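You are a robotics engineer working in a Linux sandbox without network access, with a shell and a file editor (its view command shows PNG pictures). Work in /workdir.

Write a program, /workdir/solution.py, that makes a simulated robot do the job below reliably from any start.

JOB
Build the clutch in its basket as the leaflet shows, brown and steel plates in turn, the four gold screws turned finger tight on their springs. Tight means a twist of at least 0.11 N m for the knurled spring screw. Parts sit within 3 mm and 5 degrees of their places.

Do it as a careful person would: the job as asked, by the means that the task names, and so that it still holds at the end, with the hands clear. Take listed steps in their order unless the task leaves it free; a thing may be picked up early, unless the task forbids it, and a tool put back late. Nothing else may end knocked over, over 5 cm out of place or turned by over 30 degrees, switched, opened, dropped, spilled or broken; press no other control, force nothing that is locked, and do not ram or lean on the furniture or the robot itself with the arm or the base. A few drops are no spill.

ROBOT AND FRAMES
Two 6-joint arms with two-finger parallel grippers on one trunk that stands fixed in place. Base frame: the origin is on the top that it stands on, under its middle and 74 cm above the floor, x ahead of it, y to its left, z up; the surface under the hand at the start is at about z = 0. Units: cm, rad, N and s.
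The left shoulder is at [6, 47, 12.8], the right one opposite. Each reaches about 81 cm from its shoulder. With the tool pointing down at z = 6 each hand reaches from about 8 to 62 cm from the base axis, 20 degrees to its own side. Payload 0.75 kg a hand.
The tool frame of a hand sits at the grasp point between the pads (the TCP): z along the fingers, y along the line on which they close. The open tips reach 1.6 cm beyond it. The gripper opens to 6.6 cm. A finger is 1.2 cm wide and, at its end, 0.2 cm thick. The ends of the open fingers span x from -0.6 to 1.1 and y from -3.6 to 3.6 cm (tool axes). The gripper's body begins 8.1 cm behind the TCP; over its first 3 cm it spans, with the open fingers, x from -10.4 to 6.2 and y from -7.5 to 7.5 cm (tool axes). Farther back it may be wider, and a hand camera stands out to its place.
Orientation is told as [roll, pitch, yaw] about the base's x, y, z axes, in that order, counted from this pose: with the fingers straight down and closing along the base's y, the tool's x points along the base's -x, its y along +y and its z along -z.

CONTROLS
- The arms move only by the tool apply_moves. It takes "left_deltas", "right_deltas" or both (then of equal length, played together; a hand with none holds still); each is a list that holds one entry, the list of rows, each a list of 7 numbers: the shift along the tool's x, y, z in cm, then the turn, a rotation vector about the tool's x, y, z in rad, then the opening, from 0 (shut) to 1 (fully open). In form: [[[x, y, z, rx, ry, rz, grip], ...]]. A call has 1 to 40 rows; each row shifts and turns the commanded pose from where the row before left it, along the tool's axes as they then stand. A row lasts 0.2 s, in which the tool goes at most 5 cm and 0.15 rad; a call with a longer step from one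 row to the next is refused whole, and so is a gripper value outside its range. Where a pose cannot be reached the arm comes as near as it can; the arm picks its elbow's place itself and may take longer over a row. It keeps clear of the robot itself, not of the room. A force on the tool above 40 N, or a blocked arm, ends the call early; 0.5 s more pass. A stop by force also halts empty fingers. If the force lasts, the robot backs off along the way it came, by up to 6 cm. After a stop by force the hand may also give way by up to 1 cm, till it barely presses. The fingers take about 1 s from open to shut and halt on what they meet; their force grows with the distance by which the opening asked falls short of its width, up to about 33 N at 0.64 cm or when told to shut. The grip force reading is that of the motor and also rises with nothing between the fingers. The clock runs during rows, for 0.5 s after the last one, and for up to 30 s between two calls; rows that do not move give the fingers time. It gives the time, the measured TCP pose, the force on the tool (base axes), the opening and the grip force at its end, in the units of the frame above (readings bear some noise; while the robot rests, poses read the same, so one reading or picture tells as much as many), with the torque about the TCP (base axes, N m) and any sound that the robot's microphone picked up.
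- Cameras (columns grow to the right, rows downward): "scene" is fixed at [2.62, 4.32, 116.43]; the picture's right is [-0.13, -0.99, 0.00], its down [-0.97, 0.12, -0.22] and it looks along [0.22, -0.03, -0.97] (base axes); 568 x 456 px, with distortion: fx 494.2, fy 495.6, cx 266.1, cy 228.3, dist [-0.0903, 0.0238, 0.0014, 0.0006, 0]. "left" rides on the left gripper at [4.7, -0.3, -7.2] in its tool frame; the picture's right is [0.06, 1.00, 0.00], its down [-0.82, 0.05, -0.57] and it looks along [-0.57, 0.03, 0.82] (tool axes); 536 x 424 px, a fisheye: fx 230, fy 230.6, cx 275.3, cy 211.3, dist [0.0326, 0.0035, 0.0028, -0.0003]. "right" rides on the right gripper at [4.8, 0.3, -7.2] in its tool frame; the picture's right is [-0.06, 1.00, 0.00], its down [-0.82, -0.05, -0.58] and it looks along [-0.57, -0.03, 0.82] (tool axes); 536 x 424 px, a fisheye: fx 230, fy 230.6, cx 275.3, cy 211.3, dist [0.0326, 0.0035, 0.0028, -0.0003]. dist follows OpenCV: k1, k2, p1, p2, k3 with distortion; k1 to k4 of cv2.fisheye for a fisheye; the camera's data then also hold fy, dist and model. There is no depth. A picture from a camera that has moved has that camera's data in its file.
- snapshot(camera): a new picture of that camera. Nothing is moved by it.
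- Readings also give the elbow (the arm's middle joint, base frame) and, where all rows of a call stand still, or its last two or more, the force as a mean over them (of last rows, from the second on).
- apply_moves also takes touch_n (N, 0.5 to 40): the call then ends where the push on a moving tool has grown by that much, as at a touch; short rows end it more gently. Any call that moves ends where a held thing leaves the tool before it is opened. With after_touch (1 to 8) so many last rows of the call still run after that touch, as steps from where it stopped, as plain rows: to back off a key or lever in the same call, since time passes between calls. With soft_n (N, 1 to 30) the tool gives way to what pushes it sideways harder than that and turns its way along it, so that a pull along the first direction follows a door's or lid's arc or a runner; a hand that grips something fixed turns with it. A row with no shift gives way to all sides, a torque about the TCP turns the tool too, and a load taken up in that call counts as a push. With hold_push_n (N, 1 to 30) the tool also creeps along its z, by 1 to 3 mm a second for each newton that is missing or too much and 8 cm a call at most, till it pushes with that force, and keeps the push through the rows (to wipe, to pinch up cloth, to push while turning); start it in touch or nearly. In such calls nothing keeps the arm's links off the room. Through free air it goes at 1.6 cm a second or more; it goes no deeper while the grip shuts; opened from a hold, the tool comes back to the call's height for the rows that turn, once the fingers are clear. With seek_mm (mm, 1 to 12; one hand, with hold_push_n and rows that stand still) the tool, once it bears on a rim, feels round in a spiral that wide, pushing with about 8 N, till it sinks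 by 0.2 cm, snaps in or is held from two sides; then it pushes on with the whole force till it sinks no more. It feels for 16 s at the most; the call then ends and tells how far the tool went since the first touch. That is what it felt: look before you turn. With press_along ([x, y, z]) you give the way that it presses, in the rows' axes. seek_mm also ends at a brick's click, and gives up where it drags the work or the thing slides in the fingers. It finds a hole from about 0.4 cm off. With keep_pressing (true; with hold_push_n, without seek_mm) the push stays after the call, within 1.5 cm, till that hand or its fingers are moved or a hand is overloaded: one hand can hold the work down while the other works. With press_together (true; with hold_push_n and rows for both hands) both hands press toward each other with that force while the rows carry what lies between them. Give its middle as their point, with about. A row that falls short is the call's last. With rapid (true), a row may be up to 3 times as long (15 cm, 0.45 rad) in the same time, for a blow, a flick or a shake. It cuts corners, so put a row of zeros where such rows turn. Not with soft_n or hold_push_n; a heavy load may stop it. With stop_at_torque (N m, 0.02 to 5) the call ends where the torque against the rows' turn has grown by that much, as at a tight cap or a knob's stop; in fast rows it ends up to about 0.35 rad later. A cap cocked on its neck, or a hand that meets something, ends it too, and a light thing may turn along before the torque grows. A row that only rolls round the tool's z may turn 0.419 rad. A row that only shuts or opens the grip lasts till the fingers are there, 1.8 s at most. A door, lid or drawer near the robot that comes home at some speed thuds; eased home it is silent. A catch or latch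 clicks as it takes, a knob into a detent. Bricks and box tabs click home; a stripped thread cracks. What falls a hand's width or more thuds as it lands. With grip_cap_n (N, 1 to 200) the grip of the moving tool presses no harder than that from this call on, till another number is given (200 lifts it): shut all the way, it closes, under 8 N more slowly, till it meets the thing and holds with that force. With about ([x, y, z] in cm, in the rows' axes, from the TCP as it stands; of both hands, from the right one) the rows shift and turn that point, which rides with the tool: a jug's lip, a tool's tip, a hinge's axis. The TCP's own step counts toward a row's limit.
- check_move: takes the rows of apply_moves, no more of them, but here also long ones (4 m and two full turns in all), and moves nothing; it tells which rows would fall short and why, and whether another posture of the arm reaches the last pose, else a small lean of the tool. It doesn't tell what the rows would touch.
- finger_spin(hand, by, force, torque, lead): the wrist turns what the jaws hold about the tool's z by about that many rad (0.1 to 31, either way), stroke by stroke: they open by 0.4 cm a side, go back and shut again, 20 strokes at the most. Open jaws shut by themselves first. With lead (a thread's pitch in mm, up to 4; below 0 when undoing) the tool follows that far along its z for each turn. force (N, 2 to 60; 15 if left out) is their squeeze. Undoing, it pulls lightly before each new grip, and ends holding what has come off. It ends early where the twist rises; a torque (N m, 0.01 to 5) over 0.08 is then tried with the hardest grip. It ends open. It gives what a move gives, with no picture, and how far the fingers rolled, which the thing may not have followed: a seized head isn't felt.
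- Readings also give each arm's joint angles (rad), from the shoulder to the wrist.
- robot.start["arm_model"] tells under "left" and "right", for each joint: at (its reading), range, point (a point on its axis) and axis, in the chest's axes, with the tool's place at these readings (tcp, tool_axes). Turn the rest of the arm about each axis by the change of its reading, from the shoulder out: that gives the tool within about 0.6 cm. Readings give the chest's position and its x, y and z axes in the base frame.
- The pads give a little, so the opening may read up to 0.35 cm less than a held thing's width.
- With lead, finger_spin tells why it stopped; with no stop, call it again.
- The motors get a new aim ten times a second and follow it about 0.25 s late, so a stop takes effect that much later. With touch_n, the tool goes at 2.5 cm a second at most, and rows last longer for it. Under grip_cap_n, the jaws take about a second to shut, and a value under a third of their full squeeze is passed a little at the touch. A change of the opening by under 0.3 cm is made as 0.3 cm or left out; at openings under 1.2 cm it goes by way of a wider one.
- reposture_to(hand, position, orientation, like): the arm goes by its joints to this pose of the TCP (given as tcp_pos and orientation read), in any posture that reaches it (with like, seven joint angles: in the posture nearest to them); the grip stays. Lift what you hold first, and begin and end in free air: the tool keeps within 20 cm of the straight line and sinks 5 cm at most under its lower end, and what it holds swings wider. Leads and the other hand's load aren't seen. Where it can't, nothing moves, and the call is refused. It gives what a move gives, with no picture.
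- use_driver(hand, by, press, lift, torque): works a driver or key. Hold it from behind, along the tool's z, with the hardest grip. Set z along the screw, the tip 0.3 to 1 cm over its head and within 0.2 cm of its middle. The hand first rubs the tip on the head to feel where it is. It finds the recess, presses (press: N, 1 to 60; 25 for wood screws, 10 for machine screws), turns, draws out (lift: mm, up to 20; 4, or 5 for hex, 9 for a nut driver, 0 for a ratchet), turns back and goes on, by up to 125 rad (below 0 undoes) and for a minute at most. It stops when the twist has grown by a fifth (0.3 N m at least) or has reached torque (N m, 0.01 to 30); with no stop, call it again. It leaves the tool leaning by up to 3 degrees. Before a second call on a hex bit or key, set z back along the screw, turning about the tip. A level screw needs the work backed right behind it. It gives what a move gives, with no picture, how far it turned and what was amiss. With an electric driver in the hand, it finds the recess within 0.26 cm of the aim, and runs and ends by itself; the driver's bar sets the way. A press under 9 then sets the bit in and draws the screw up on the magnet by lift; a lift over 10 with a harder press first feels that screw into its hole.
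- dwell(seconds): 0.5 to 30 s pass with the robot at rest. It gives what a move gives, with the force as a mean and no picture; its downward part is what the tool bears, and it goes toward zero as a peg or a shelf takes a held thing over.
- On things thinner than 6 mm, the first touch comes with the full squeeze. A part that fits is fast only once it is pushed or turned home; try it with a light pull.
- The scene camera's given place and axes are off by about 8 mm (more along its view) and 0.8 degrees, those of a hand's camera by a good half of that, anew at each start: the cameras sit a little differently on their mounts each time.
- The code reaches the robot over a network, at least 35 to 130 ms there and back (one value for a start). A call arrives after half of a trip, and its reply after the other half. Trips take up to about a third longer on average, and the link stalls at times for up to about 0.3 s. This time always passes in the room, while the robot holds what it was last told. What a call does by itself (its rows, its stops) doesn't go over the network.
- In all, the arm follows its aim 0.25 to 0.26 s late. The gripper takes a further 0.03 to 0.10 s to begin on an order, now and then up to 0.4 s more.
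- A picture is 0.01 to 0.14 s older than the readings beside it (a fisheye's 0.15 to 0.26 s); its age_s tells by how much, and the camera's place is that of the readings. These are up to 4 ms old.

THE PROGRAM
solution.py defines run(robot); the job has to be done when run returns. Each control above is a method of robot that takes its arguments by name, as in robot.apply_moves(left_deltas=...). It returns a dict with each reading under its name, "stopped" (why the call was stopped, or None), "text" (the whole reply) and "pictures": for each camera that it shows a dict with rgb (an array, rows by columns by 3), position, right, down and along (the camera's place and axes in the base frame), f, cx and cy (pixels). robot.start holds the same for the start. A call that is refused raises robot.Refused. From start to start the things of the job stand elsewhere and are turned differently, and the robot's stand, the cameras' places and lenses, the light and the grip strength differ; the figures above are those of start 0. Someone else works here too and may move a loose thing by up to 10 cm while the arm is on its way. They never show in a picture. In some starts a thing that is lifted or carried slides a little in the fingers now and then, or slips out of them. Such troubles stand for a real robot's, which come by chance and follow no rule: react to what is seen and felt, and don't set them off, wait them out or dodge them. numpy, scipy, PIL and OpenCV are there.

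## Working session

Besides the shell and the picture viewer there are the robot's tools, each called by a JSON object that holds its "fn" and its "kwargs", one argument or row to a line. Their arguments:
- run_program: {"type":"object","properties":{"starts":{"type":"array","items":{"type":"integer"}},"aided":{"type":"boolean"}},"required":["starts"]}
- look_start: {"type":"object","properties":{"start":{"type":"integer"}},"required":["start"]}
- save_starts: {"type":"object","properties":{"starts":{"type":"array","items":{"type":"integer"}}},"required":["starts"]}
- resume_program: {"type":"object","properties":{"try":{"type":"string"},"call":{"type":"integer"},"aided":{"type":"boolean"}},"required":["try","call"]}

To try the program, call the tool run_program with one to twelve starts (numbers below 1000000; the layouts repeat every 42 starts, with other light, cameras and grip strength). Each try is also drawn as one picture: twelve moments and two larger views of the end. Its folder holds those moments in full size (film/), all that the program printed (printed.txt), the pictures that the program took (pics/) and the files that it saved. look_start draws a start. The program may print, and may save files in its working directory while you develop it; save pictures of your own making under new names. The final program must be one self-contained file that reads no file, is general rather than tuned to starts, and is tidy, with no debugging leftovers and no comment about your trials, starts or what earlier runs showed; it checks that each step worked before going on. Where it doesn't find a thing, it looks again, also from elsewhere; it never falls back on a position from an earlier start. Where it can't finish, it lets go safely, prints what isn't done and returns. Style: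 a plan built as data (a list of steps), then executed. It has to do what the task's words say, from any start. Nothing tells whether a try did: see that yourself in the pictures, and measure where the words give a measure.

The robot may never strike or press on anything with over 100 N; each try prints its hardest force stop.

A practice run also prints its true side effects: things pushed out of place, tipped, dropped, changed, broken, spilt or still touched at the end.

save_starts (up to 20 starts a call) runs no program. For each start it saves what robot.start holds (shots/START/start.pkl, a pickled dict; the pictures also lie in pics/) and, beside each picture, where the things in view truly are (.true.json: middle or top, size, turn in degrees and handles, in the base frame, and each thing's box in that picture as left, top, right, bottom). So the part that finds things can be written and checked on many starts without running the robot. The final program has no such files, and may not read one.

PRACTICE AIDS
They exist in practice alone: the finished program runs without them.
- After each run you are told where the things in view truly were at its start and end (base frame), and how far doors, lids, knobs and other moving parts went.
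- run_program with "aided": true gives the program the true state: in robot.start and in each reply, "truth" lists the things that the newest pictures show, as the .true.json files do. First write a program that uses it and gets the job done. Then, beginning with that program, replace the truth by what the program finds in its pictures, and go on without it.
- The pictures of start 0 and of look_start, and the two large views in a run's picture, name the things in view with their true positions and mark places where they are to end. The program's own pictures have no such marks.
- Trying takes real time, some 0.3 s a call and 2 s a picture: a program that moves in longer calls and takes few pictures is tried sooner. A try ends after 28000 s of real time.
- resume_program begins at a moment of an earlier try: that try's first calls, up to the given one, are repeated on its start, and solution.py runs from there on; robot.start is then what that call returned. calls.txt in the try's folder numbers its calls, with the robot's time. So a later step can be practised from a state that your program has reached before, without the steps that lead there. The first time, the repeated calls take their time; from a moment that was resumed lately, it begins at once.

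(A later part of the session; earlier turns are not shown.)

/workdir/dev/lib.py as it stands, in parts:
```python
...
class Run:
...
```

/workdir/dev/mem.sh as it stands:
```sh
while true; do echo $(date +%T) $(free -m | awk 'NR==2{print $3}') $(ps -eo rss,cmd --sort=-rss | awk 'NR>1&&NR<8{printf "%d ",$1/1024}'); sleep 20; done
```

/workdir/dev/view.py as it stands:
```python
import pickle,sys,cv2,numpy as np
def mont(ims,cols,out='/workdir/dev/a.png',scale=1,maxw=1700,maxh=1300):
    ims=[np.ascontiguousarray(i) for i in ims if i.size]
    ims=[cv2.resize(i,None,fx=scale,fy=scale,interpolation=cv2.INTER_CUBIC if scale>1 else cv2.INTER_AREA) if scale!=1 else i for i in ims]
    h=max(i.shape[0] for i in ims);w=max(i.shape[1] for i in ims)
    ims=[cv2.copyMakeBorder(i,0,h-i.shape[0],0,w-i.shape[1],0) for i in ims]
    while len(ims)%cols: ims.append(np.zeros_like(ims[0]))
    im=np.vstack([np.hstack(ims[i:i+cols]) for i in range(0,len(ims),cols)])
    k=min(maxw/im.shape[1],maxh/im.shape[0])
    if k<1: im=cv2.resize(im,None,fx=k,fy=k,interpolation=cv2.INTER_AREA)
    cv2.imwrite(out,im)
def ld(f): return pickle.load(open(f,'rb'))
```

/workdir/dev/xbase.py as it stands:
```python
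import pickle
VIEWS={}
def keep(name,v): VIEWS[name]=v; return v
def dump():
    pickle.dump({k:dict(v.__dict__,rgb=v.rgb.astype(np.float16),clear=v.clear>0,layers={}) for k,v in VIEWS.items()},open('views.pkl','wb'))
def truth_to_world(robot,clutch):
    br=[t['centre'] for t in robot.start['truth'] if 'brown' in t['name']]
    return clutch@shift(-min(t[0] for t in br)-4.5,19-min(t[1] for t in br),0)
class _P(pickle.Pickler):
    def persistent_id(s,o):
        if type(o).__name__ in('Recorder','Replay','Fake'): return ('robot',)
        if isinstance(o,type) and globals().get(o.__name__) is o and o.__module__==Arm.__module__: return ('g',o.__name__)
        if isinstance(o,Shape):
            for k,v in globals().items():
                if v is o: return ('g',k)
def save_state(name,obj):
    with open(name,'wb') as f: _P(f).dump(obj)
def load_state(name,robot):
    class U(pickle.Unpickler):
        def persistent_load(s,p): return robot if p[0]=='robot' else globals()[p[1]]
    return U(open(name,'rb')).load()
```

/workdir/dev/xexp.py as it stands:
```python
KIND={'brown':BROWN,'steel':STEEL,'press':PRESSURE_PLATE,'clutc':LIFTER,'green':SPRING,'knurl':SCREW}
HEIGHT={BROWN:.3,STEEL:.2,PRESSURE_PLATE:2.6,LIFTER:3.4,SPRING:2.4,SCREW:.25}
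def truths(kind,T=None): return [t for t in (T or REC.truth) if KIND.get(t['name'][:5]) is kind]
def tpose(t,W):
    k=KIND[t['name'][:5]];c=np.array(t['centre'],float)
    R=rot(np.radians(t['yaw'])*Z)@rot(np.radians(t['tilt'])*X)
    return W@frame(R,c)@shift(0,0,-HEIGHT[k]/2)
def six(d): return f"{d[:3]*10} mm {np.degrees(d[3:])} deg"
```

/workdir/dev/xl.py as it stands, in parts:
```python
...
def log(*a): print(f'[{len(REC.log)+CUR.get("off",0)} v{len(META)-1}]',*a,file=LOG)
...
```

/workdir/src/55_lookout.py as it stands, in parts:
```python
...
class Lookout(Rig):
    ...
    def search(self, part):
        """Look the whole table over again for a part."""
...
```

```bash
cd /workdir/runs; for s in 18 13 3; do echo "== $s"; grep -E "CAP|STOP AT|SPIN|FLANGE|stroke|refused|=====" 033_start$s/log.txt | sed -E 's/\[[0-9]+ v[0-9]+\] //; s/stroke made ([0-9]+) res (.) tw ([^ ]+) turned ([^ ]+) gf ([^ ]+).*/\4:\3(\5,r\2)/' | awk '/^(CAP|STOP|SPIN|FLANGE|refused|=====)/{printf "\n%s ", $0; next}{printf "%s ", $0}' | sed 's/,r0//g' | cut -c1-520; echo; done
```

```text
== 18

===== screw 1 t 166.8 cpu 18 
CAP 9 286:0.01(8.1) 298:0.03(8.4) 297:0.04(7.9) 297:-0.01(8.9) 296:0.01(7.8) 284:0.01(7.4) 296:0.03(8.3) 147:0.15(8.6) 
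CAP 9 1:-0.02(8.2) 0:0.10(8.1) 0:0.02(8.8) 
CAP 14 6:0.08(13.1) 1:0.07(13.8) 0:0.06(13.6) 
CAP 19 2:0.11(15.5) 0:0.02(16.1) 1:-0.04(16.6) 
CAP 200 5:0.05(23.1) 0:0.02(23.2) 0:0.02(23.5) 0:0.04(23.3) 0:0.02(23.2) 0:-0.02(22.8) 
STOP AT 0.04 TROUBLE the right arm was stopped: stopped in row 3 (right hand): the torque grew by the amount asked; the commanded pose is now the measured one in ['st', 'g', 'stroke', 'wind', 'play'] 0.95 0.95 n63 -3:-0.20(22.9,r1) 
STOP AT 0.06 TROUBLE the right arm was stopped: stopped in row 3 (right hand): the torque grew by the amount asked; the commanded pose is now the measured one in ['st', 'g', 'stroke', 'wind', 'play'] 0.95 0.95 n63 2:-0.18(23.5,r1) 
STOP AT 0.08 1:0.05(23.2) 
STOP AT 0.1 0:0.18(23.5) 
STOP AT 0.12 0:0.10(22.8) 
SPIN 0.11 turned 0.0 t: 567.7 left_tcp_pos: [25.5, 49.37, 24.02] left_orientation: [0.035, 0.023, 0.108] left_force: [0.0, 0.4, 0.1] left_mean force: [0.07, 0.03, 0.05] left_torque: [0.0, 0.01, 0.02] left_grip_width: 1.97 left_gripper_force: 0.0 left_joint angles: [-0.086, -0.522, 0.0, 2.019, -0.035, 1.669, 0.017] left_elbow: [-3.81, 46.21, 41.82] right_tcp_pos: [30.33, -6.81, 9.71] right_orientation: [0.019, -0.047, 0.019] right_force:  
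SPIN 0.2 turned 0.0 t: 609.4 left_tcp_pos: [25.5, 49.37, 24.02] left_orientation: [0.035, 0.023, 0.107] left_force: [-0.1, 0.2, -0.2] left_mean force: [0.09, -0.04, -0.09] left_torque: [0.01, -0.04, -0.02] left_grip_width: 1.97 left_gripper_force: 0.1 left_joint angles: [-0.086, -0.522, 0.0, 2.019, -0.035, 1.669, 0.017] left_elbow: [-3.81, 46.21, 41.82] right_tcp_pos: [29.81, -7.11, 11.21] right_orientation: [-0.014, -0.035, 0.755] righ 
FLANGE 0:0.10(23.2) 0:0.12(23.2) 0:0.14(22.9) 0:0.08(23.2) 
===== screw 3 t 652.5 cpu 26 
CAP 9 294:0.04(7.8) 298:-0.06(8.2) 297:-0.08(8.2) 297:0.02(7.5) 296:0.03(7.5) 286:0.05(8.2) 296:0.06(7.7) 78:0.12(8.7) 
CAP 9 0:0.01(7.6) 0:-0.02(8.8) 0:-0.02(8.2) 
CAP 14 5:0.06(12.8) 2:0.00(14.0) 0:0.09(13.2) 
CAP 19 2:0.12(17.3) 2:0.08(16.6) 3:0.11(18.0) 
CAP 200 1:0.17(23.2) 0:0.09(22.6) 0:0.03(22.9) 0:0.06(22.8) 0:0.06(23.6) 0:0.13(23.0) 
STOP AT 0.04 TROUBLE the right arm was stopped: stopped in row 2 (right hand): the torque grew by the amount asked; the commanded pose is now the measured one in ['st', 'g', 'stroke', 'wind', 'play'] 0.94 0.90 n63 -1:-0.27(22.9,r1) 
STOP AT 0.06 TROUBLE the right arm was stopped: stopped in row 2 (right hand): the torque grew by the amount asked; the commanded pose is now the measured one in ['st', 'g', 'stroke', 'wind', 'play'] 0.94 0.90 n63 -6:-0.26(22.6,r1) 
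STOP AT 0.08 7:0.13(22.7) 
STOP AT 0.1 0:0.13(22.9) 
STOP AT 0.12 0:0.17(23.2) 
SPIN 0.11 turned 0.0 t: 1084.8 left_tcp_pos: [25.35, 49.42, 24.02] left_orientation: [0.038, 0.016, 0.113] left_force: [0.3, -0.2, 0.2] left_mean force: [-0.01, 0.15, 0.13] left_torque: [0.02, 0.0, 0.03] left_grip_width: 1.99 left_gripper_force: 0.0 left_joint angles: [-0.086, -0.532, 0.0, 2.026, -0.038, 1.665, 0.024] left_elbow: [-4.09, 46.09, 41.7] right_tcp_pos: [25.82, -11.12, 11.24] right_orientation: [0.002, -0.039, -0.052] right_f 
SPIN 0.2 turned 0.0 t: 1156.5 left_tcp_pos: [25.35, 49.42, 24.02] left_orientation: [0.038, 0.016, 0.113] left_force: [1.4, 0.3, -1.2] left_mean force: [0.12, -0.05, 0.02] left_torque: [0.0, -0.02, 0.01] left_grip_width: 1.99 left_gripper_force: 0.0 left_joint angles: [-0.086, -0.532, 0.0, 2.026, -0.038, 1.665, 0.024] left_elbow: [-4.09, 46.09, 41.7] right_tcp_pos: [25.73, -11.17, 11.2] right_orientation: [0.042, 0.024, -1.53] right_for 
FLANGE TROUBLE the right arm cannot reach a pose in ['g', 'stroke', 'take_head', 'g', 'move'] 0.94 0.90 n63 TROUBLE the right arm cannot reach a pose in ['g', 'stroke', 'take_head', 'g', 'move'] 0.94 0.90 n63 TROUBLE the right arm cannot reach a pose in ['g', 'stroke', 'take_head', 'g', 'move'] 0.94 0.90 n63 TROUBLE the right arm cannot reach a pose in ['g', 'stroke', 'take_head', 'g', 'move'] 0.94 0.90 n63 

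== 13

===== screw 1 t 185.4 cpu 19 
CAP 9 297:0.00(7.2) 298:-0.02(7.6) 298:0.04(7.8) 297:0.04(7.6) 297:0.08(7.3) 296:-0.04(7.3) 295:0.11(7.9) TROUBLE the screw's head slid out of the fingers in ['run', 'probe', 'st', 'g', 'stroke'] 0.86 0.86 n63 
CAP 9 TROUBLE the right arm cannot reach a pose in ['g', 'stroke', 'take_head', 'g', 'move'] 0.86 0.86 n63 TROUBLE the right arm cannot reach a pose in ['g', 'stroke', 'take_head', 'g', 'move'] 0.86 0.86 n63 TROUBLE the right arm cannot reach a pose in ['g', 'stroke', 'take_head', 'g', 'move'] 0.86 0.86 n63 
CAP 14 TROUBLE the right arm cannot reach a pose in ['g', 'stroke', 'take_head', 'g', 'move'] 0.86 0.86 n63 TROUBLE the right arm cannot reach a pose in ['g', 'stroke', 'take_head', 'g', 'move'] 0.86 0.86 n63 TROUBLE the right arm cannot reach a pose in ['g', 'stroke', 'take_head', 'g', 'move'] 0.86 0.86 n63 
CAP 19 TROUBLE the right arm cannot reach a pose in ['g', 'stroke', 'take_head', 'g', 'move'] 0.86 0.86 n63 TROUBLE the right arm cannot reach a pose in ['g', 'stroke', 'take_head', 'g', 'move'] 0.86 0.86 n63 TROUBLE the right arm cannot reach a pose in ['g', 'stroke', 'take_head', 'g', 'move'] 0.86 0.86 n63 
CAP 200 TROUBLE the right arm cannot reach a pose in ['g', 'stroke', 'take_head', 'g', 'move'] 0.86 0.86 n63 TROUBLE the right arm cannot reach a pose in ['g', 'stroke', 'take_head', 'g', 'move'] 0.86 0.86 n63 TROUBLE the right arm cannot reach a pose in ['g', 'stroke', 'take_head', 'g', 'move'] 0.86 0.86 n63 TROUBLE the right arm cannot reach a pose in ['g', 'stroke', 'take_head', 'g', 'move'] 0.86 0.86 n63 TROUBLE the right arm cannot reach a pose in ['g', 'stroke', 'take_head', 'g', 'move'] 0.86 0.86 n63 TROUBLE
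STOP AT 0.04 TROUBLE the right arm cannot reach a pose in ['g', 'stroke', 'take_head', 'g', 'move'] 0.86 0.86 n63 
STOP AT 0.06 TROUBLE the right arm cannot reach a pose in ['g', 'stroke', 'take_head', 'g', 'move'] 0.86 0.86 n63 
STOP AT 0.08 TROUBLE the right arm cannot reach a pose in ['g', 'stroke', 'take_head', 'g', 'move'] 0.86 0.86 n63 
STOP AT 0.1 TROUBLE the right arm cannot reach a pose in ['g', 'stroke', 'take_head', 'g', 'move'] 0.86 0.86 n63 
STOP AT 0.12 TROUBLE the right arm cannot reach a pose in ['g', 'stroke', 'take_head', 'g', 'move'] 0.86 0.86 n63 
SPIN 0.11 turned 5.0 t: 513.1 left_tcp_pos: [25.51, 47.95, 23.94] left_orientation: [-0.07, 0.009, 0.087] left_force: [-0.6, 0.5, 0.5] left_mean force: [0.34, -0.12, -0.06] left_torque: [0.02, 0.0, -0.01] left_grip_width: 6.59 left_gripper_force: 0.1 left_joint angles: [-0.12, -0.538, 0.0, 2.033, 0.07, 1.656, -0.028] left_elbow: [-4.09, 45.81, 41.6] right_tcp_pos: [30.19, -2.79, 11.49] right_orientation: [0.017, -0.012, 0.1] right_force: 
SPIN 0.2 turned 3.0 t: 573.7 left_tcp_pos: [25.51, 47.95, 23.94] left_orientation: [-0.07, 0.009, 0.087] left_force: [0.7, 0.4, 0.6] left_mean force: [0.07, 0.04, 0.0] left_torque: [0.0, 0.03, 0.04] left_grip_width: 6.59 left_gripper_force: 0.1 left_joint angles: [-0.12, -0.538, 0.0, 2.033, 0.07, 1.656, -0.028] left_elbow: [-4.21, 45.81, 41.59] right_tcp_pos: [29.93, -2.97, 9.74] right_orientation: [0.0, 0.01, -0.738] right_force: [-0.4 
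FLANGE TROUBLE the right arm cannot reach a pose in ['g', 'stroke', 'take_head', 'g', 'move'] 0.86 0.86 n63 TROUBLE the right arm cannot reach a pose in ['g', 'stroke', 'take_head', 'g', 'move'] 0.86 0.86 n63 TROUBLE the right arm cannot reach a pose in ['g', 'stroke', 'take_head', 'g', 'move'] 0.86 0.86 n63 TROUBLE the right arm cannot reach a pose in ['g', 'stroke', 'take_head', 'g', 'move'] 0.86 0.86 n63 
===== screw 3 t 584.6 cpu 27 
CAP 9 294:0.02(7.6) 299:0.05(7.7) 298:0.03(7.4) 298:0.04(8.0) 297:0.03(7.6) 296:0.04(7.7) 293:-0.01(7.6) 132:0.03(8.1) 
CAP 9 1:0.06(7.6) 0:0.06(7.4) 0:0.04(7.5) 
CAP 14 8:0.16(14.5) 2:0.10(14.8) 1:0.05(14.4) 
CAP 19 0:0.06(18.4) 0:0.12(17.3) 0:0.06(17.7) 
CAP 200 0:0.18(25.6) 0:0.15(24.5) 0:0.11(24.6) 0:0.08(24.7) 0:0.16(25.4) 0:0.09(25.3) 
STOP AT 0.04 TROUBLE the right arm was stopped: stopped in row 2 (right hand): the torque grew by the amount asked; the commanded pose is now the measured one in ['st', 'g', 'stroke', 'wind', 'play'] 0.92 0.94 n62 -20:-0.30(24.7,r1) 
STOP AT 0.06 TROUBLE the right arm was stopped: stopped in row 3 (right hand): the torque grew by the amount asked; the commanded pose is now the measured one in ['st', 'g', 'stroke', 'wind', 'play'] 0.92 0.94 n62 20:-0.25(25.3,r1) 
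STOP AT 0.08 TROUBLE the right arm was stopped: stopped in row 3 (right hand): the torque grew by the amount asked; the commanded pose is now the measured one in ['st', 'g', 'stroke', 'wind', 'play'] 0.92 0.94 n62 -7:-0.30(24.6,r1) 
STOP AT 0.1 TROUBLE the right arm was stopped: stopped in row 4 (right hand): the torque grew by the amount asked; the commanded pose is now the measured one in ['st', 'g', 'stroke', 'wind', 'play'] 0.92 0.94 n62 5:-0.21(25.2,r1) 
STOP AT 0.12 2:0.07(25.1) 
SPIN 0.11 turned -3.0 t: 1014.1 left_tcp_pos: [25.45, 48.03, 23.85] left_orientation: [-0.061, 0.011, 0.082] left_force: [-0.8, 0.2, -1.1] left_mean force: [0.19, -0.06, -0.06] left_torque: [0.01, -0.03, 0.0] left_grip_width: 6.59 left_gripper_force: 0.1 left_joint angles: [-0.115, -0.538, 0.0, 2.037, 0.061, 1.656, -0.03] left_elbow: [-4.21, 45.78, 41.58] right_tcp_pos: [26.26, -6.85, 10.12] right_orientation: [0.016, 0.014, -0.449] right 
SPIN 0.2 turned 0.0 t: 1072.2 left_tcp_pos: [25.45, 48.03, 23.85] left_orientation: [-0.061, 0.011, 0.082] left_force: [0.0, 0.0, -1.4] left_mean force: [0.11, 0.07, 0.05] left_torque: [0.01, 0.01, 0.01] left_grip_width: 6.59 left_gripper_force: 0.1 left_joint angles: [-0.115, -0.538, 0.0, 2.037, 0.061, 1.656, -0.03] left_elbow: [-4.21, 45.78, 41.58] right_tcp_pos: [26.19, -6.89, 10.56] right_orientation: [0.015, 0.002, -0.07] right_for 
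FLANGE TROUBLE the right arm cannot reach a pose in ['g', 'stroke', 'take_head', 'g', 'move'] 0.92 0.94 n62 TROUBLE the right arm cannot reach a pose in ['g', 'stroke', 'take_head', 'g', 'move'] 0.92 0.94 n62 TROUBLE the right arm cannot reach a pose in ['g', 'stroke', 'take_head', 'g', 'move'] 0.92 0.94 n62 TROUBLE the right arm cannot reach a pose in ['g', 'stroke', 'take_head', 'g', 'move'] 0.92 0.94 n62 

== 3

===== screw 1 t 181.8 cpu 19 
CAP 9 297:0.03(7.7) 296:0.01(7.2) 294:0.02(7.6) 292:0.03(7.8) 296:0.05(8.2) 298:0.04(7.3) 299:-0.01(7.6) 76:0.08(8.2) 
CAP 9 1:-0.01(9.4) 0:0.04(8.0) 0:0.01(8.1) 
CAP 14 3:0.11(12.3) 1:0.07(12.3) 3:0.09(12.1) 
CAP 19 4:0.11(18.9) 0:0.08(18.1) 0:0.09(18.5) 
CAP 200 0:0.21(31.0) 0:0.18(31.3) 0:0.21(31.1) 0:0.26(31.1) 0:0.22(30.7) 0:0.22(30.9) 
STOP AT 0.04 TROUBLE the left arm was stopped: stopped in row 3 (left hand): the torque grew by the amount asked; the commanded pose is now the measured one in ['st', 'g', 'stroke', 'wind', 'play'] 0.92 0.92 n62 -21:-0.30(31.5,r1) 
STOP AT 0.06 TROUBLE the left arm was stopped: stopped in row 3 (left hand): the torque grew by the amount asked; the commanded pose is now the measured one in ['st', 'g', 'stroke', 'wind', 'play'] 0.92 0.92 n62 5:-0.35(31.1,r1) 
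STOP AT 0.08 TROUBLE the left arm was stopped: stopped in row 3 (left hand): the torque grew by the amount asked; the commanded pose is now the measured one in ['st', 'g', 'stroke', 'wind', 'play'] 0.92 0.92 n62 -4:-0.28(30.9,r1) 
STOP AT 0.1 TROUBLE the left arm was stopped: stopped in row 3 (left hand): the torque grew by the amount asked; the commanded pose is now the measured one in ['st', 'g', 'stroke', 'wind', 'play'] 0.92 0.92 n62 3:-0.31(30.8,r1) 
STOP AT 0.12 TROUBLE the left arm was stopped: stopped in row 4 (left hand): the torque grew by the amount asked; the commanded pose is now the measured one in ['st', 'g', 'stroke', 'wind', 'play'] 0.92 0.92 n62 17:-0.30(30.9,r1) 
SPIN 0.11 turned 0.0 t: 669.8 left_tcp_pos: [29.85, 11.35, 11.26] left_orientation: [0.014, 0.023, -1.913] left_force: [2.0, -2.3, 1.5] left_mean force: [1.66, -2.35, 0.84] left_torque: [0.12, 0.02, -0.17] left_grip_width: 2.45 left_gripper_force: 0.1 left_joint angles: [0.995, 0.288, 0.0, 1.576, -0.028, 1.279, -0.911] left_elbow: [13.71, 35.1, 39.89] right_tcp_pos: [25.0, -49.08, 24.02] right_orientation: [-0.023, 0.021, -0.152] right_f 
SPIN 0.2 turned -1.0 t: 692.1 left_tcp_pos: [29.91, 11.5, 11.27] left_orientation: [0.016, 0.018, -1.885] left_force: [1.4, -1.2, 0.9] left_mean force: [1.84, -2.21, 0.87] left_torque: [0.15, 0.04, -0.13] left_grip_width: 2.45 left_gripper_force: 0.0 left_joint angles: [0.99, 0.281, 0.0, 1.585, -0.026, 1.274, -0.89] left_elbow: [13.69, 35.3, 39.98] right_tcp_pos: [25.0, -49.08, 24.02] right_orientation: [-0.023, 0.021, -0.152] right_forc 
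FLANGE TROUBLE the left arm cannot reach a pose in ['g', 'stroke', 'take_head', 'g', 'move'] 0.92 0.92 n62 TROUBLE the left arm cannot reach a pose in ['g', 'stroke', 'take_head', 'g', 'move'] 0.92 0.92 n62 TROUBLE the left arm cannot reach a pose in ['g', 'stroke', 'take_head', 'g', 'move'] 0.92 0.92 n62 TROUBLE the left arm cannot reach a pose in ['g', 'stroke', 'take_head', 'g', 'move'] 0.92 0.92 n62 
===== screw 3 t 701.4 cpu 56 
CAP 9 297:-0.01(8.0) 298:-0.01(7.8) 297:0.09(7.7) 297:0.03(7.3) 295:0.05(7.0) 292:0.02(7.7) 294:0.03(7.4) 73:0.13(8.2) 
CAP 9 0:0.07(8.1) 0:0.08(7.5) 0:-0.04(7.9) 
CAP 14 5:0.06(11.9) 0:0.06(12.0) 0:0.07(12.4) 
CAP 19 6:0.15(18.6) 0:0.14(18.7) 0:0.22(18.6) 
CAP 200 0:0.24(31.4) 0:0.22(31.1) 0:0.20(31.2) 0:0.21(31.7) 0:0.21(31.1) 0:0.18(30.7) 
STOP AT 0.04 TROUBLE the left arm was stopped: stopped in row 2 (left hand): the torque grew by the amount asked; the commanded pose is now the measured one in ['st', 'g', 'stroke', 'wind', 'play'] 0.87 0.87 n63 -13:-0.36(30.9,r1) 
STOP AT 0.06 TROUBLE the left arm was stopped: stopped in row 3 (left hand): the torque grew by the amount asked; the commanded pose is now the measured one in ['st', 'g', 'stroke', 'wind', 'play'] 0.87 0.87 n63 -3:-0.31(30.8,r1) 
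STOP AT 0.08 TROUBLE the left arm was stopped: stopped in row 3 (left hand): the torque grew by the amount asked; the commanded pose is now the measured one in ['st', 'g', 'stroke', 'wind', 'play'] 0.87 0.87 n63 3:-0.39(31.0,r1) 
STOP AT 0.1 TROUBLE the left arm was stopped: stopped in row 3 (left hand): the torque grew by the amount asked; the commanded pose is now the measured one in ['st', 'g', 'stroke', 'wind', 'play'] 0.87 0.87 n63 -1:-0.37(31.2,r1) 
STOP AT 0.12 14:0.25(31.2) 
SPIN 0.11 turned 0.0 t: 1087.3 left_tcp_pos: [25.87, 7.51, 10.99] left_orientation: [-0.002, 0.023, -2.239] left_force: [2.3, -2.9, 2.1] left_mean force: [1.9, -3.2, 1.11] left_torque: [0.08, 0.12, -0.09] left_grip_width: 2.45 left_gripper_force: 0.0 left_joint angles: [1.114, 0.339, 0.0, 1.508, -0.021, 1.307, -1.121] left_elbow: [12.89, 33.0, 39.1] right_tcp_pos: [25.14, -49.37, 24.11] right_orientation: [-0.026, 0.025, -0.152] right_fo 
SPIN 0.2 turned -1.0 t: 1113.3 left_tcp_pos: [26.07, 7.71, 11.22] left_orientation: [0.01, 0.023, -2.019] left_force: [0.9, -2.9, 0.8] left_mean force: [1.82, -2.56, 1.0] left_torque: [0.09, 0.11, -0.12] left_grip_width: 2.45 left_gripper_force: 0.0 left_joint angles: [1.11, 0.33, 0.0, 1.513, -0.026, 1.306, -0.904] left_elbow: [12.81, 33.19, 39.17] right_tcp_pos: [25.14, -49.37, 24.11] right_orientation: [-0.026, 0.025, -0.152] right_for 
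FLANGE TROUBLE the left arm cannot reach a pose in ['g', 'stroke', 'take_head', 'g', 'move'] 0.87 0.87 n63 TROUBLE the left arm cannot reach a pose in ['g', 'stroke', 'take_head', 'g', 'move'] 0.87 0.87 n63 TROUBLE the left arm cannot reach a pose in ['g', 'stroke', 'take_head', 'g', 'move'] 0.87 0.87 n63 TROUBLE the left arm cannot reach a pose in ['g', 'stroke', 'take_head', 'g', 'move'] 0.87 0.87 n63 
```

```bash
cd /workdir/runs; grep -B9 -A12 "has swung" 033_start18/log.txt | cut -c1-220; grep -B8 -A8 "fingers missed" 033_start3/log.txt | cut -c1-200
```

```text
[360 v56] locate screw [ 14.4 -18.7   1. ] score 0.86 truth err [-0.  -0.2  0.4] tilt 97/96 yaw -166
[360 v56] route 10.5 hand_to_hand
[360 v56] PICK screw left [ 14.4 -18.7   1. ] slope 0.57 upper False table False open 2.2
[367 v57] spot (0.2 -1.3 0.5 mm|-0.0 0.1 -0.0) 0.78 0.75 n80 truth err [ 0.2 -0.5 -0.9] tilt 97/96 yaw -166
[376 v57] grasp left w 0.4 of 0.58 miss (1.1 -0.1 -0.6 mm|-0.2 -0.5 -0.2)
[378 v58] hold (2.8 -0.3 2.4 mm|0.6 -21.4 1.1) w 0.4 [162] max 0.73 n47 truth err [ 1.4 -2.  -1.7] tilt 97/117 yaw -167
[378 v58] HAND OVER at [40. 10. 17.] axis [ 0.  -0.9  0.5]
[380 v59] hold (-1.1 0.1 -3.7 mm|0.1 -11.8 -0.0) w 0.4 [162] max 0.73 n41 truth err [-3.3 -7.5 -1.1] tilt 48/70 yaw 86
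[387 v60] spot (-1.1 3.3 -5.8 mm|-28.9 -0.7 -0.4) [26] max 0.83 n71 truth err [-0.5 -2.   2.4] tilt 48/50 yaw 85
[387 v60] TROUBLE the screw has swung in the fingers in ['advance', 'pass_on', 'g', 'hand_over', 'take_from'] [26] max 0.83 n71
[390 v60] anchor left True moved [ 0.1  1.2 -2.3]
[391 v60] HAND OVER at [ 40. -10.  17.] axis [ 0.  -0.9  0.5]
[392 v60] TROUBLE the left arm fell short of its aim in ['pass_on', 'g', 'hand_over', 'travel', 'follow'] [26] max 0.83 n71
[395 v60] anchor left False moved [0. 0. 0.]
[396 v60] TROUBLE the left arm fell short of its aim in ['g', 'carry_out', 'recover', 'relax', 'follow'] [26] max 0.83 n71
[399 v60] anchor left False moved [0. 0. 0.]
[401 v60] anchor left True moved [ 0.5 -0.4  1.9]
[402 v60] HAND OVER at [40. 10. 17.] axis [ 0.  -0.9  0.5]
[404 v61] hold (-1.3 0.1 0.3 mm|-0.5 2.8 -0.6) w 0.4 [9] max 0.78 n47 truth err [ 0.2 -3.8  1.9] tilt 59/59 yaw 80
[409 v62] spot (-1.6 0.3 -2.9 mm|1.2 -0.1 0.0) [26] max 0.87 n73 truth err [-0.7 -0.6  2.5] tilt 59/60 yaw 79
[411 v63] spot (0.4 -0.1 -0.5 mm|0.8 -0.5 0.0) 0.81 0.82 n62 truth err [-0.5 -0.3  1.9] tilt 59/60 yaw 79
[418 v63] grasp right w 1.47 of 1.62 miss (-0.1 0.2 0.7 mm|-0.1 0.3 -0.0)
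[120 v41] loose [('pressu', 54.0, 47.2, 0.6), ('brown ', 39.4, 28.7, 1.4), ('brown ', 23.4, 28.8, 1.4), ('brown ', 23.5, 44.8, 1.4), ('steel ', 23.2, -25.1, 1.4), ('steel ', 23.5, -9.5, 1.4), ('spring
[120 v41] ===== screw 1 t 181.8 cpu 19
[123 v41] anchor left True moved [1.4 0.9 1.9]
[128 v43] locate screw [31.1  2.8  2.6] score 0.79 truth err [-10.8   1.6   4.5] tilt 97/84 yaw 163
[128 v43] route 17.3 by_the_table
[128 v43] PICK screw right [31.1  2.8  2.6] slope 0.49 upper True table False open 3.2
[129 v43] anchor left True moved [0.1 1.4 2.8]
[134 v44] spot (-0.6 -0.7 -0.3 mm|3.1 0.5 -0.3) 0.63 0.64 n117 truth err [-11.2   1.1   5.3] tilt 97/84 yaw 163
[144 v44] TROUBLE the fingers missed the screw in ['fetch', 'g', 'pick', 'g', 'grasp'] 0.63 0.64 n117
[147 v44] anchor left True moved [-1.6  0.3 -1.2]
[154 v46] locate screw [31.2  2.9  2.2] score 0.77 truth err [-0.3 -0.3  0.8] tilt 97/97 yaw -148
[154 v46] route 11.9 hand_to_hand
[154 v46] PICK screw right [31.2  2.9  2.2] slope 0.44 upper False table False open 1.6
[160 v47] spot (-0.4 0.5 -0.4 mm|-1.0 -0.3 0.0) 0.79 0.78 n68 truth err [ 0.1 -0.   1.4] tilt 97/96 yaw -148
[168 v47] grasp right w 0.36 of 0.58 miss (-0.0 -1.0 1.1 mm|-0.4 0.6 0.3)
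[170 v48] hold (-0.4 -0.1 0.2 mm|0.1 -0.4 -0.5) w 0.36 [9] max 0.72 n65 truth err [ 0.1 -0.3  2.3] tilt 97/95 yaw -128
[170 v48] HAND OVER at [ 40. -10.  17.] axis [-0.4  0.4  0.8]
```

```bash
cd /workdir/dev; python - <<'E'
from lib import *
R=Run('033_start18')
for i in range(387,402):
    n,k,r=R.log[i]
    if isinstance(r,str): print(i,n,'REFUSED',r[:300]);continue
    rows=[np.array(v[0]) for a,v in k.items() if 'deltas' in a]
    print(i,n,list(k)[:1],len(rows[0]) if rows else '',r.get('left_tcp_pos'),r.get('right_tcp_pos'),r.get('left_joint angles'),r.get('stopped'),[l for l in r['text'].split('\n') if not l.startswith(('left_','right_','t:','chest'))][:3])
E
cd ../runs; cat 027*/log.txt 030*/log.txt 033*/log.txt | grep locate | python3 -c "
import sys,re,collections
D=collections.defaultdict(list)
for l in sys.stdin:
    m=re.search(r'locate (\w+).*score (\S+) truth err \[(.*)\] tilt',l)
    if m: D[m[1]].append((float(m[2]),round(max(abs(float(x)) for x in m[3].split()))))
for k,v in D.items(): print(k,len(v),sorted(v)[:25],'med',sorted(v)[len(v)//2])
"
```

```text
387 apply_moves ['right_deltas'] 9 [41.01, 11.51, 15.7] [38.96, -0.64, 19.97] [0.382, 0.668, 0.0, 1.587, 1.625, 1.663, -1.573] None ["right joints allow a turn about the tool's z of: [3.316, -2.618]"]
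388 apply_moves ['right_deltas'] 3 [41.01, 11.51, 15.69] [39.07, -0.68, 20.0] [0.382, 0.668, 0.0, 1.588, 1.625, 1.663, -1.573] None ["right joints allow a turn about the tool's z of: [3.316, -2.618]"]
389 reposture_to ['hand']  [41.02, 11.51, 15.68] [39.08, -0.68, 20.01] [0.382, 0.668, 0.0, 1.587, 1.625, 1.662, -1.573] None []
390 apply_moves ['left_deltas'] 3 [41.1, 11.44, 15.84] [39.08, -0.67, 20.03] [0.382, 0.665, 0.0, 1.585, 1.623, 1.66, -1.566] None ["left joints allow a turn about the tool's z of: [1.396, -4.538]"]
391 apply_moves ['left_deltas'] 11 [44.64, -5.36, 14.88] [41.17, -2.32, 20.88] [0.723, 0.654, 0.0, 1.292, 1.428, 0.763, -1.756] None ["left joints allow a turn about the tool's z of: [1.222, -4.712]"]
392 apply_moves ['right_deltas'] 3 [44.65, -5.35, 14.91] [41.18, -2.34, 20.93] [0.723, 0.654, 0.0, 1.29, 1.428, 0.763, -1.756] None ["right joints allow a turn about the tool's z of: [3.316, -2.618]"]
393 apply_moves ['right_deltas'] 9 [40.25, -8.74, 16.45] [41.11, -2.14, 24.95] [0.808, 0.644, 0.0, 1.272, 1.44, 0.764, -1.756] None ["right joints allow a turn about the tool's z of: [3.142, -2.967]"]
394 reposture_to REFUSED it found no way there; nothing moved
395 apply_moves ['left_deltas'] 3 [40.22, -8.74, 16.52] [41.09, -2.14, 25.02] [0.808, 0.644, 0.0, 1.272, 1.44, 0.764, -1.756] None ["left joints allow a turn about the tool's z of: [1.222, -4.712]"]
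396 apply_moves ['right_deltas'] 3 [40.27, -8.75, 16.62] [41.09, -2.15, 25.03] [0.808, 0.642, 0.0, 1.271, 1.44, 0.764, -1.756] None ["right joints allow a turn about the tool's z of: [3.142, -2.967]"]
397 apply_moves ['right_deltas'] 9 [40.5, -8.65, 18.23] [41.43, -2.29, 27.67] [0.805, 0.623, 0.0, 1.265, 1.447, 0.761, -1.756] None ["right joints allow a turn about the tool's z of: [2.967, -3.142]"]
398 reposture_to REFUSED it found no way there; nothing moved
399 apply_moves ['left_deltas'] 3 [40.5, -8.66, 18.3] [41.42, -2.28, 27.77] [0.805, 0.621, 0.0, 1.265, 1.447, 0.761, -1.756] None ["left joints allow a turn about the tool's z of: [1.222, -4.712]"]
400 reposture_to ['hand']  [40.55, -8.7, 18.48] [41.48, -2.3, 27.91] [0.805, 0.621, 0.0, 1.264, 1.454, 0.761, -1.756] None []
401 apply_moves ['left_deltas'] 9 [40.52, -8.65, 22.18] [41.39, -2.33, 29.35] [0.805, 0.583, 0.0, 1.199, 1.339, 0.78, -1.604] None ["left joints allow a turn about the tool's z of: [1.396, -4.538]"]
brown 41 [(0.48, 7), (0.48, 12), (0.81, 1), (0.82, 1), (0.84, 0), (0.84, 1), (0.84, 1), (0.85, 0), (0.85, 0), (0.85, 0), (0.85, 1), (0.85, 1), (0.86, 0), (0.86, 0), (0.86, 1), (0.86, 1), (0.86, 1), (0.87, 0), (0.87, 0), (0.87, 0), (0.87, 0), (0.87, 0), (0.87, 1), (0.87, 1), (0.87, 1)] med (0.87, 0)
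steel 28 [(0.84, 1), (0.86, 1), (0.86, 2), (0.88, 1), (0.89, 1), (0.9, 1), (0.9, 1), (0.91, 0), (0.91, 1), (0.91, 1), (0.91, 1), (0.91, 1), (0.91, 1), (0.91, 1), (0.91, 2), (0.91, 2), (0.91, 2), (0.92, 0), (0.92, 1), (0.92, 1), (0.92, 1), (0.92, 1), (0.92, 1), (0.92, 1), (0.93, 1)] med (0.91, 2)
lifter 14 [(-0.0, 80), (0.64, 1), (0.66, 4), (0.68, 0), (0.79, 1), (0.81, 2), (0.85, 1), (0.85, 1), (0.85, 1), (0.86, 1), (0.86, 2), (0.86, 2), (0.9, 1), (0.9, 2)] med (0.85, 1)
pressure 14 [(0.11, 57), (0.85, 2), (0.86, 2), (0.86, 2), (0.87, 1), (0.87, 2), (0.87, 2), (0.88, 1), (0.88, 1), (0.88, 2), (0.88, 2), (0.89, 2), (0.9, 2), (0.9, 2)] med (0.88, 1)
spring 46 [(-0.01, 67), (0.78, 2), (0.8, 3), (0.82, 1), (0.83, 2), (0.83, 2), (0.84, 0), (0.84, 1), (0.84, 2), (0.85, 1), (0.85, 2), (0.86, 1), (0.86, 2), (0.86, 2), (0.87, 0), (0.87, 1), (0.87, 1), (0.87, 2), (0.88, 0), (0.88, 1), (0.88, 1), (0.88, 1), (0.88, 1), (0.88, 2), (0.89, 1)] med (0.88, 2)
screw 60 [(-0.12, 86), (0.62, 5), (0.71, 3), (0.76, 1), (0.76, 3), (0.77, 1), (0.79, 2), (0.79, 11), (0.8, 1), (0.83, 1), (0.83, 1), (0.83, 1), (0.83, 3), (0.84, 2), (0.84, 2), (0.84, 3), (0.84, 3), (0.85, 0), (0.86, 0), (0.86, 1), (0.86, 1), (0.87, 2), (0.88, 1), (0.88, 2), (0.89, 2)] med (0.93, 1)
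```

```bash
cd /workdir; ls; ls src dev | head -100; wc -l src/*.py; ps aux | grep -c mem.sh
```

```text
dev
pics
runs
shots
solution.py
src
start0
dev:
a.png
a1.png
a2.png
b.png
ba0.py
base.py
build.py
calib1.pkl
calib1.py
calib2.pkl
calib2.py
calib3.py
cam.py
cams0.pkl
colours.pkl
colours.py
dims.py
dims2.py
dims3.py
e.py
e1.py
e2.py
e3.py
e4.py
fing.py
fing2.py
fing3.py
fing4.py
fric.py
g2.pkl
geo.py
geo2.py
kin.py
lagres.pkl
lib.py
mem.log
mem.sh
mkstate.py
mont.py
pm.py
rec.py
solution_032.py
src_027
src_030
src_031
src_old
steps.pkl
steps.py
sub.py
t.py
t10.py
t11.py
t12.py
t13.py
t14.py
t15.py
t16.py
t17.py
t18.py
t19.py
t2.py
t20.py
t21.py
t22.py
t3.py
t4.py
t5.py
t6.py
t7.py
t8.py
t9.py
tplan.py
truth.py
truth.txt
view.py
x1.py
x12.py
x2.py
x3.py
x4.py
x5.py
x6.py
x7.py
x8.py
xbase.py
xdrop.py
xexp.py
xl.py
xr.py
xs.py
xt.py

src:
00_geometry.py
10_camera.py
15_colours.py
20_shapes.py
21_hand.py
22_parts.py
   124 src/00_geometry.py
   173 src/10_camera.py
    69 src/15_colours.py
   176 src/20_shapes.py
    73 src/21_hand.py
   167 src/22_parts.py
    91 src/25_clutch.py
   309 src/30_arm.py
    73 src/40_calibration.py
   230 src/45_finding.py
    76 src/46_fallen.py
   131 src/50_world.py
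   201 src/55_lookout.py
   201 src/60_planning.py
   263 src/70_skills.py
   113 src/80_building.py
    29 src/90_plan.py
  2499 total
2
```

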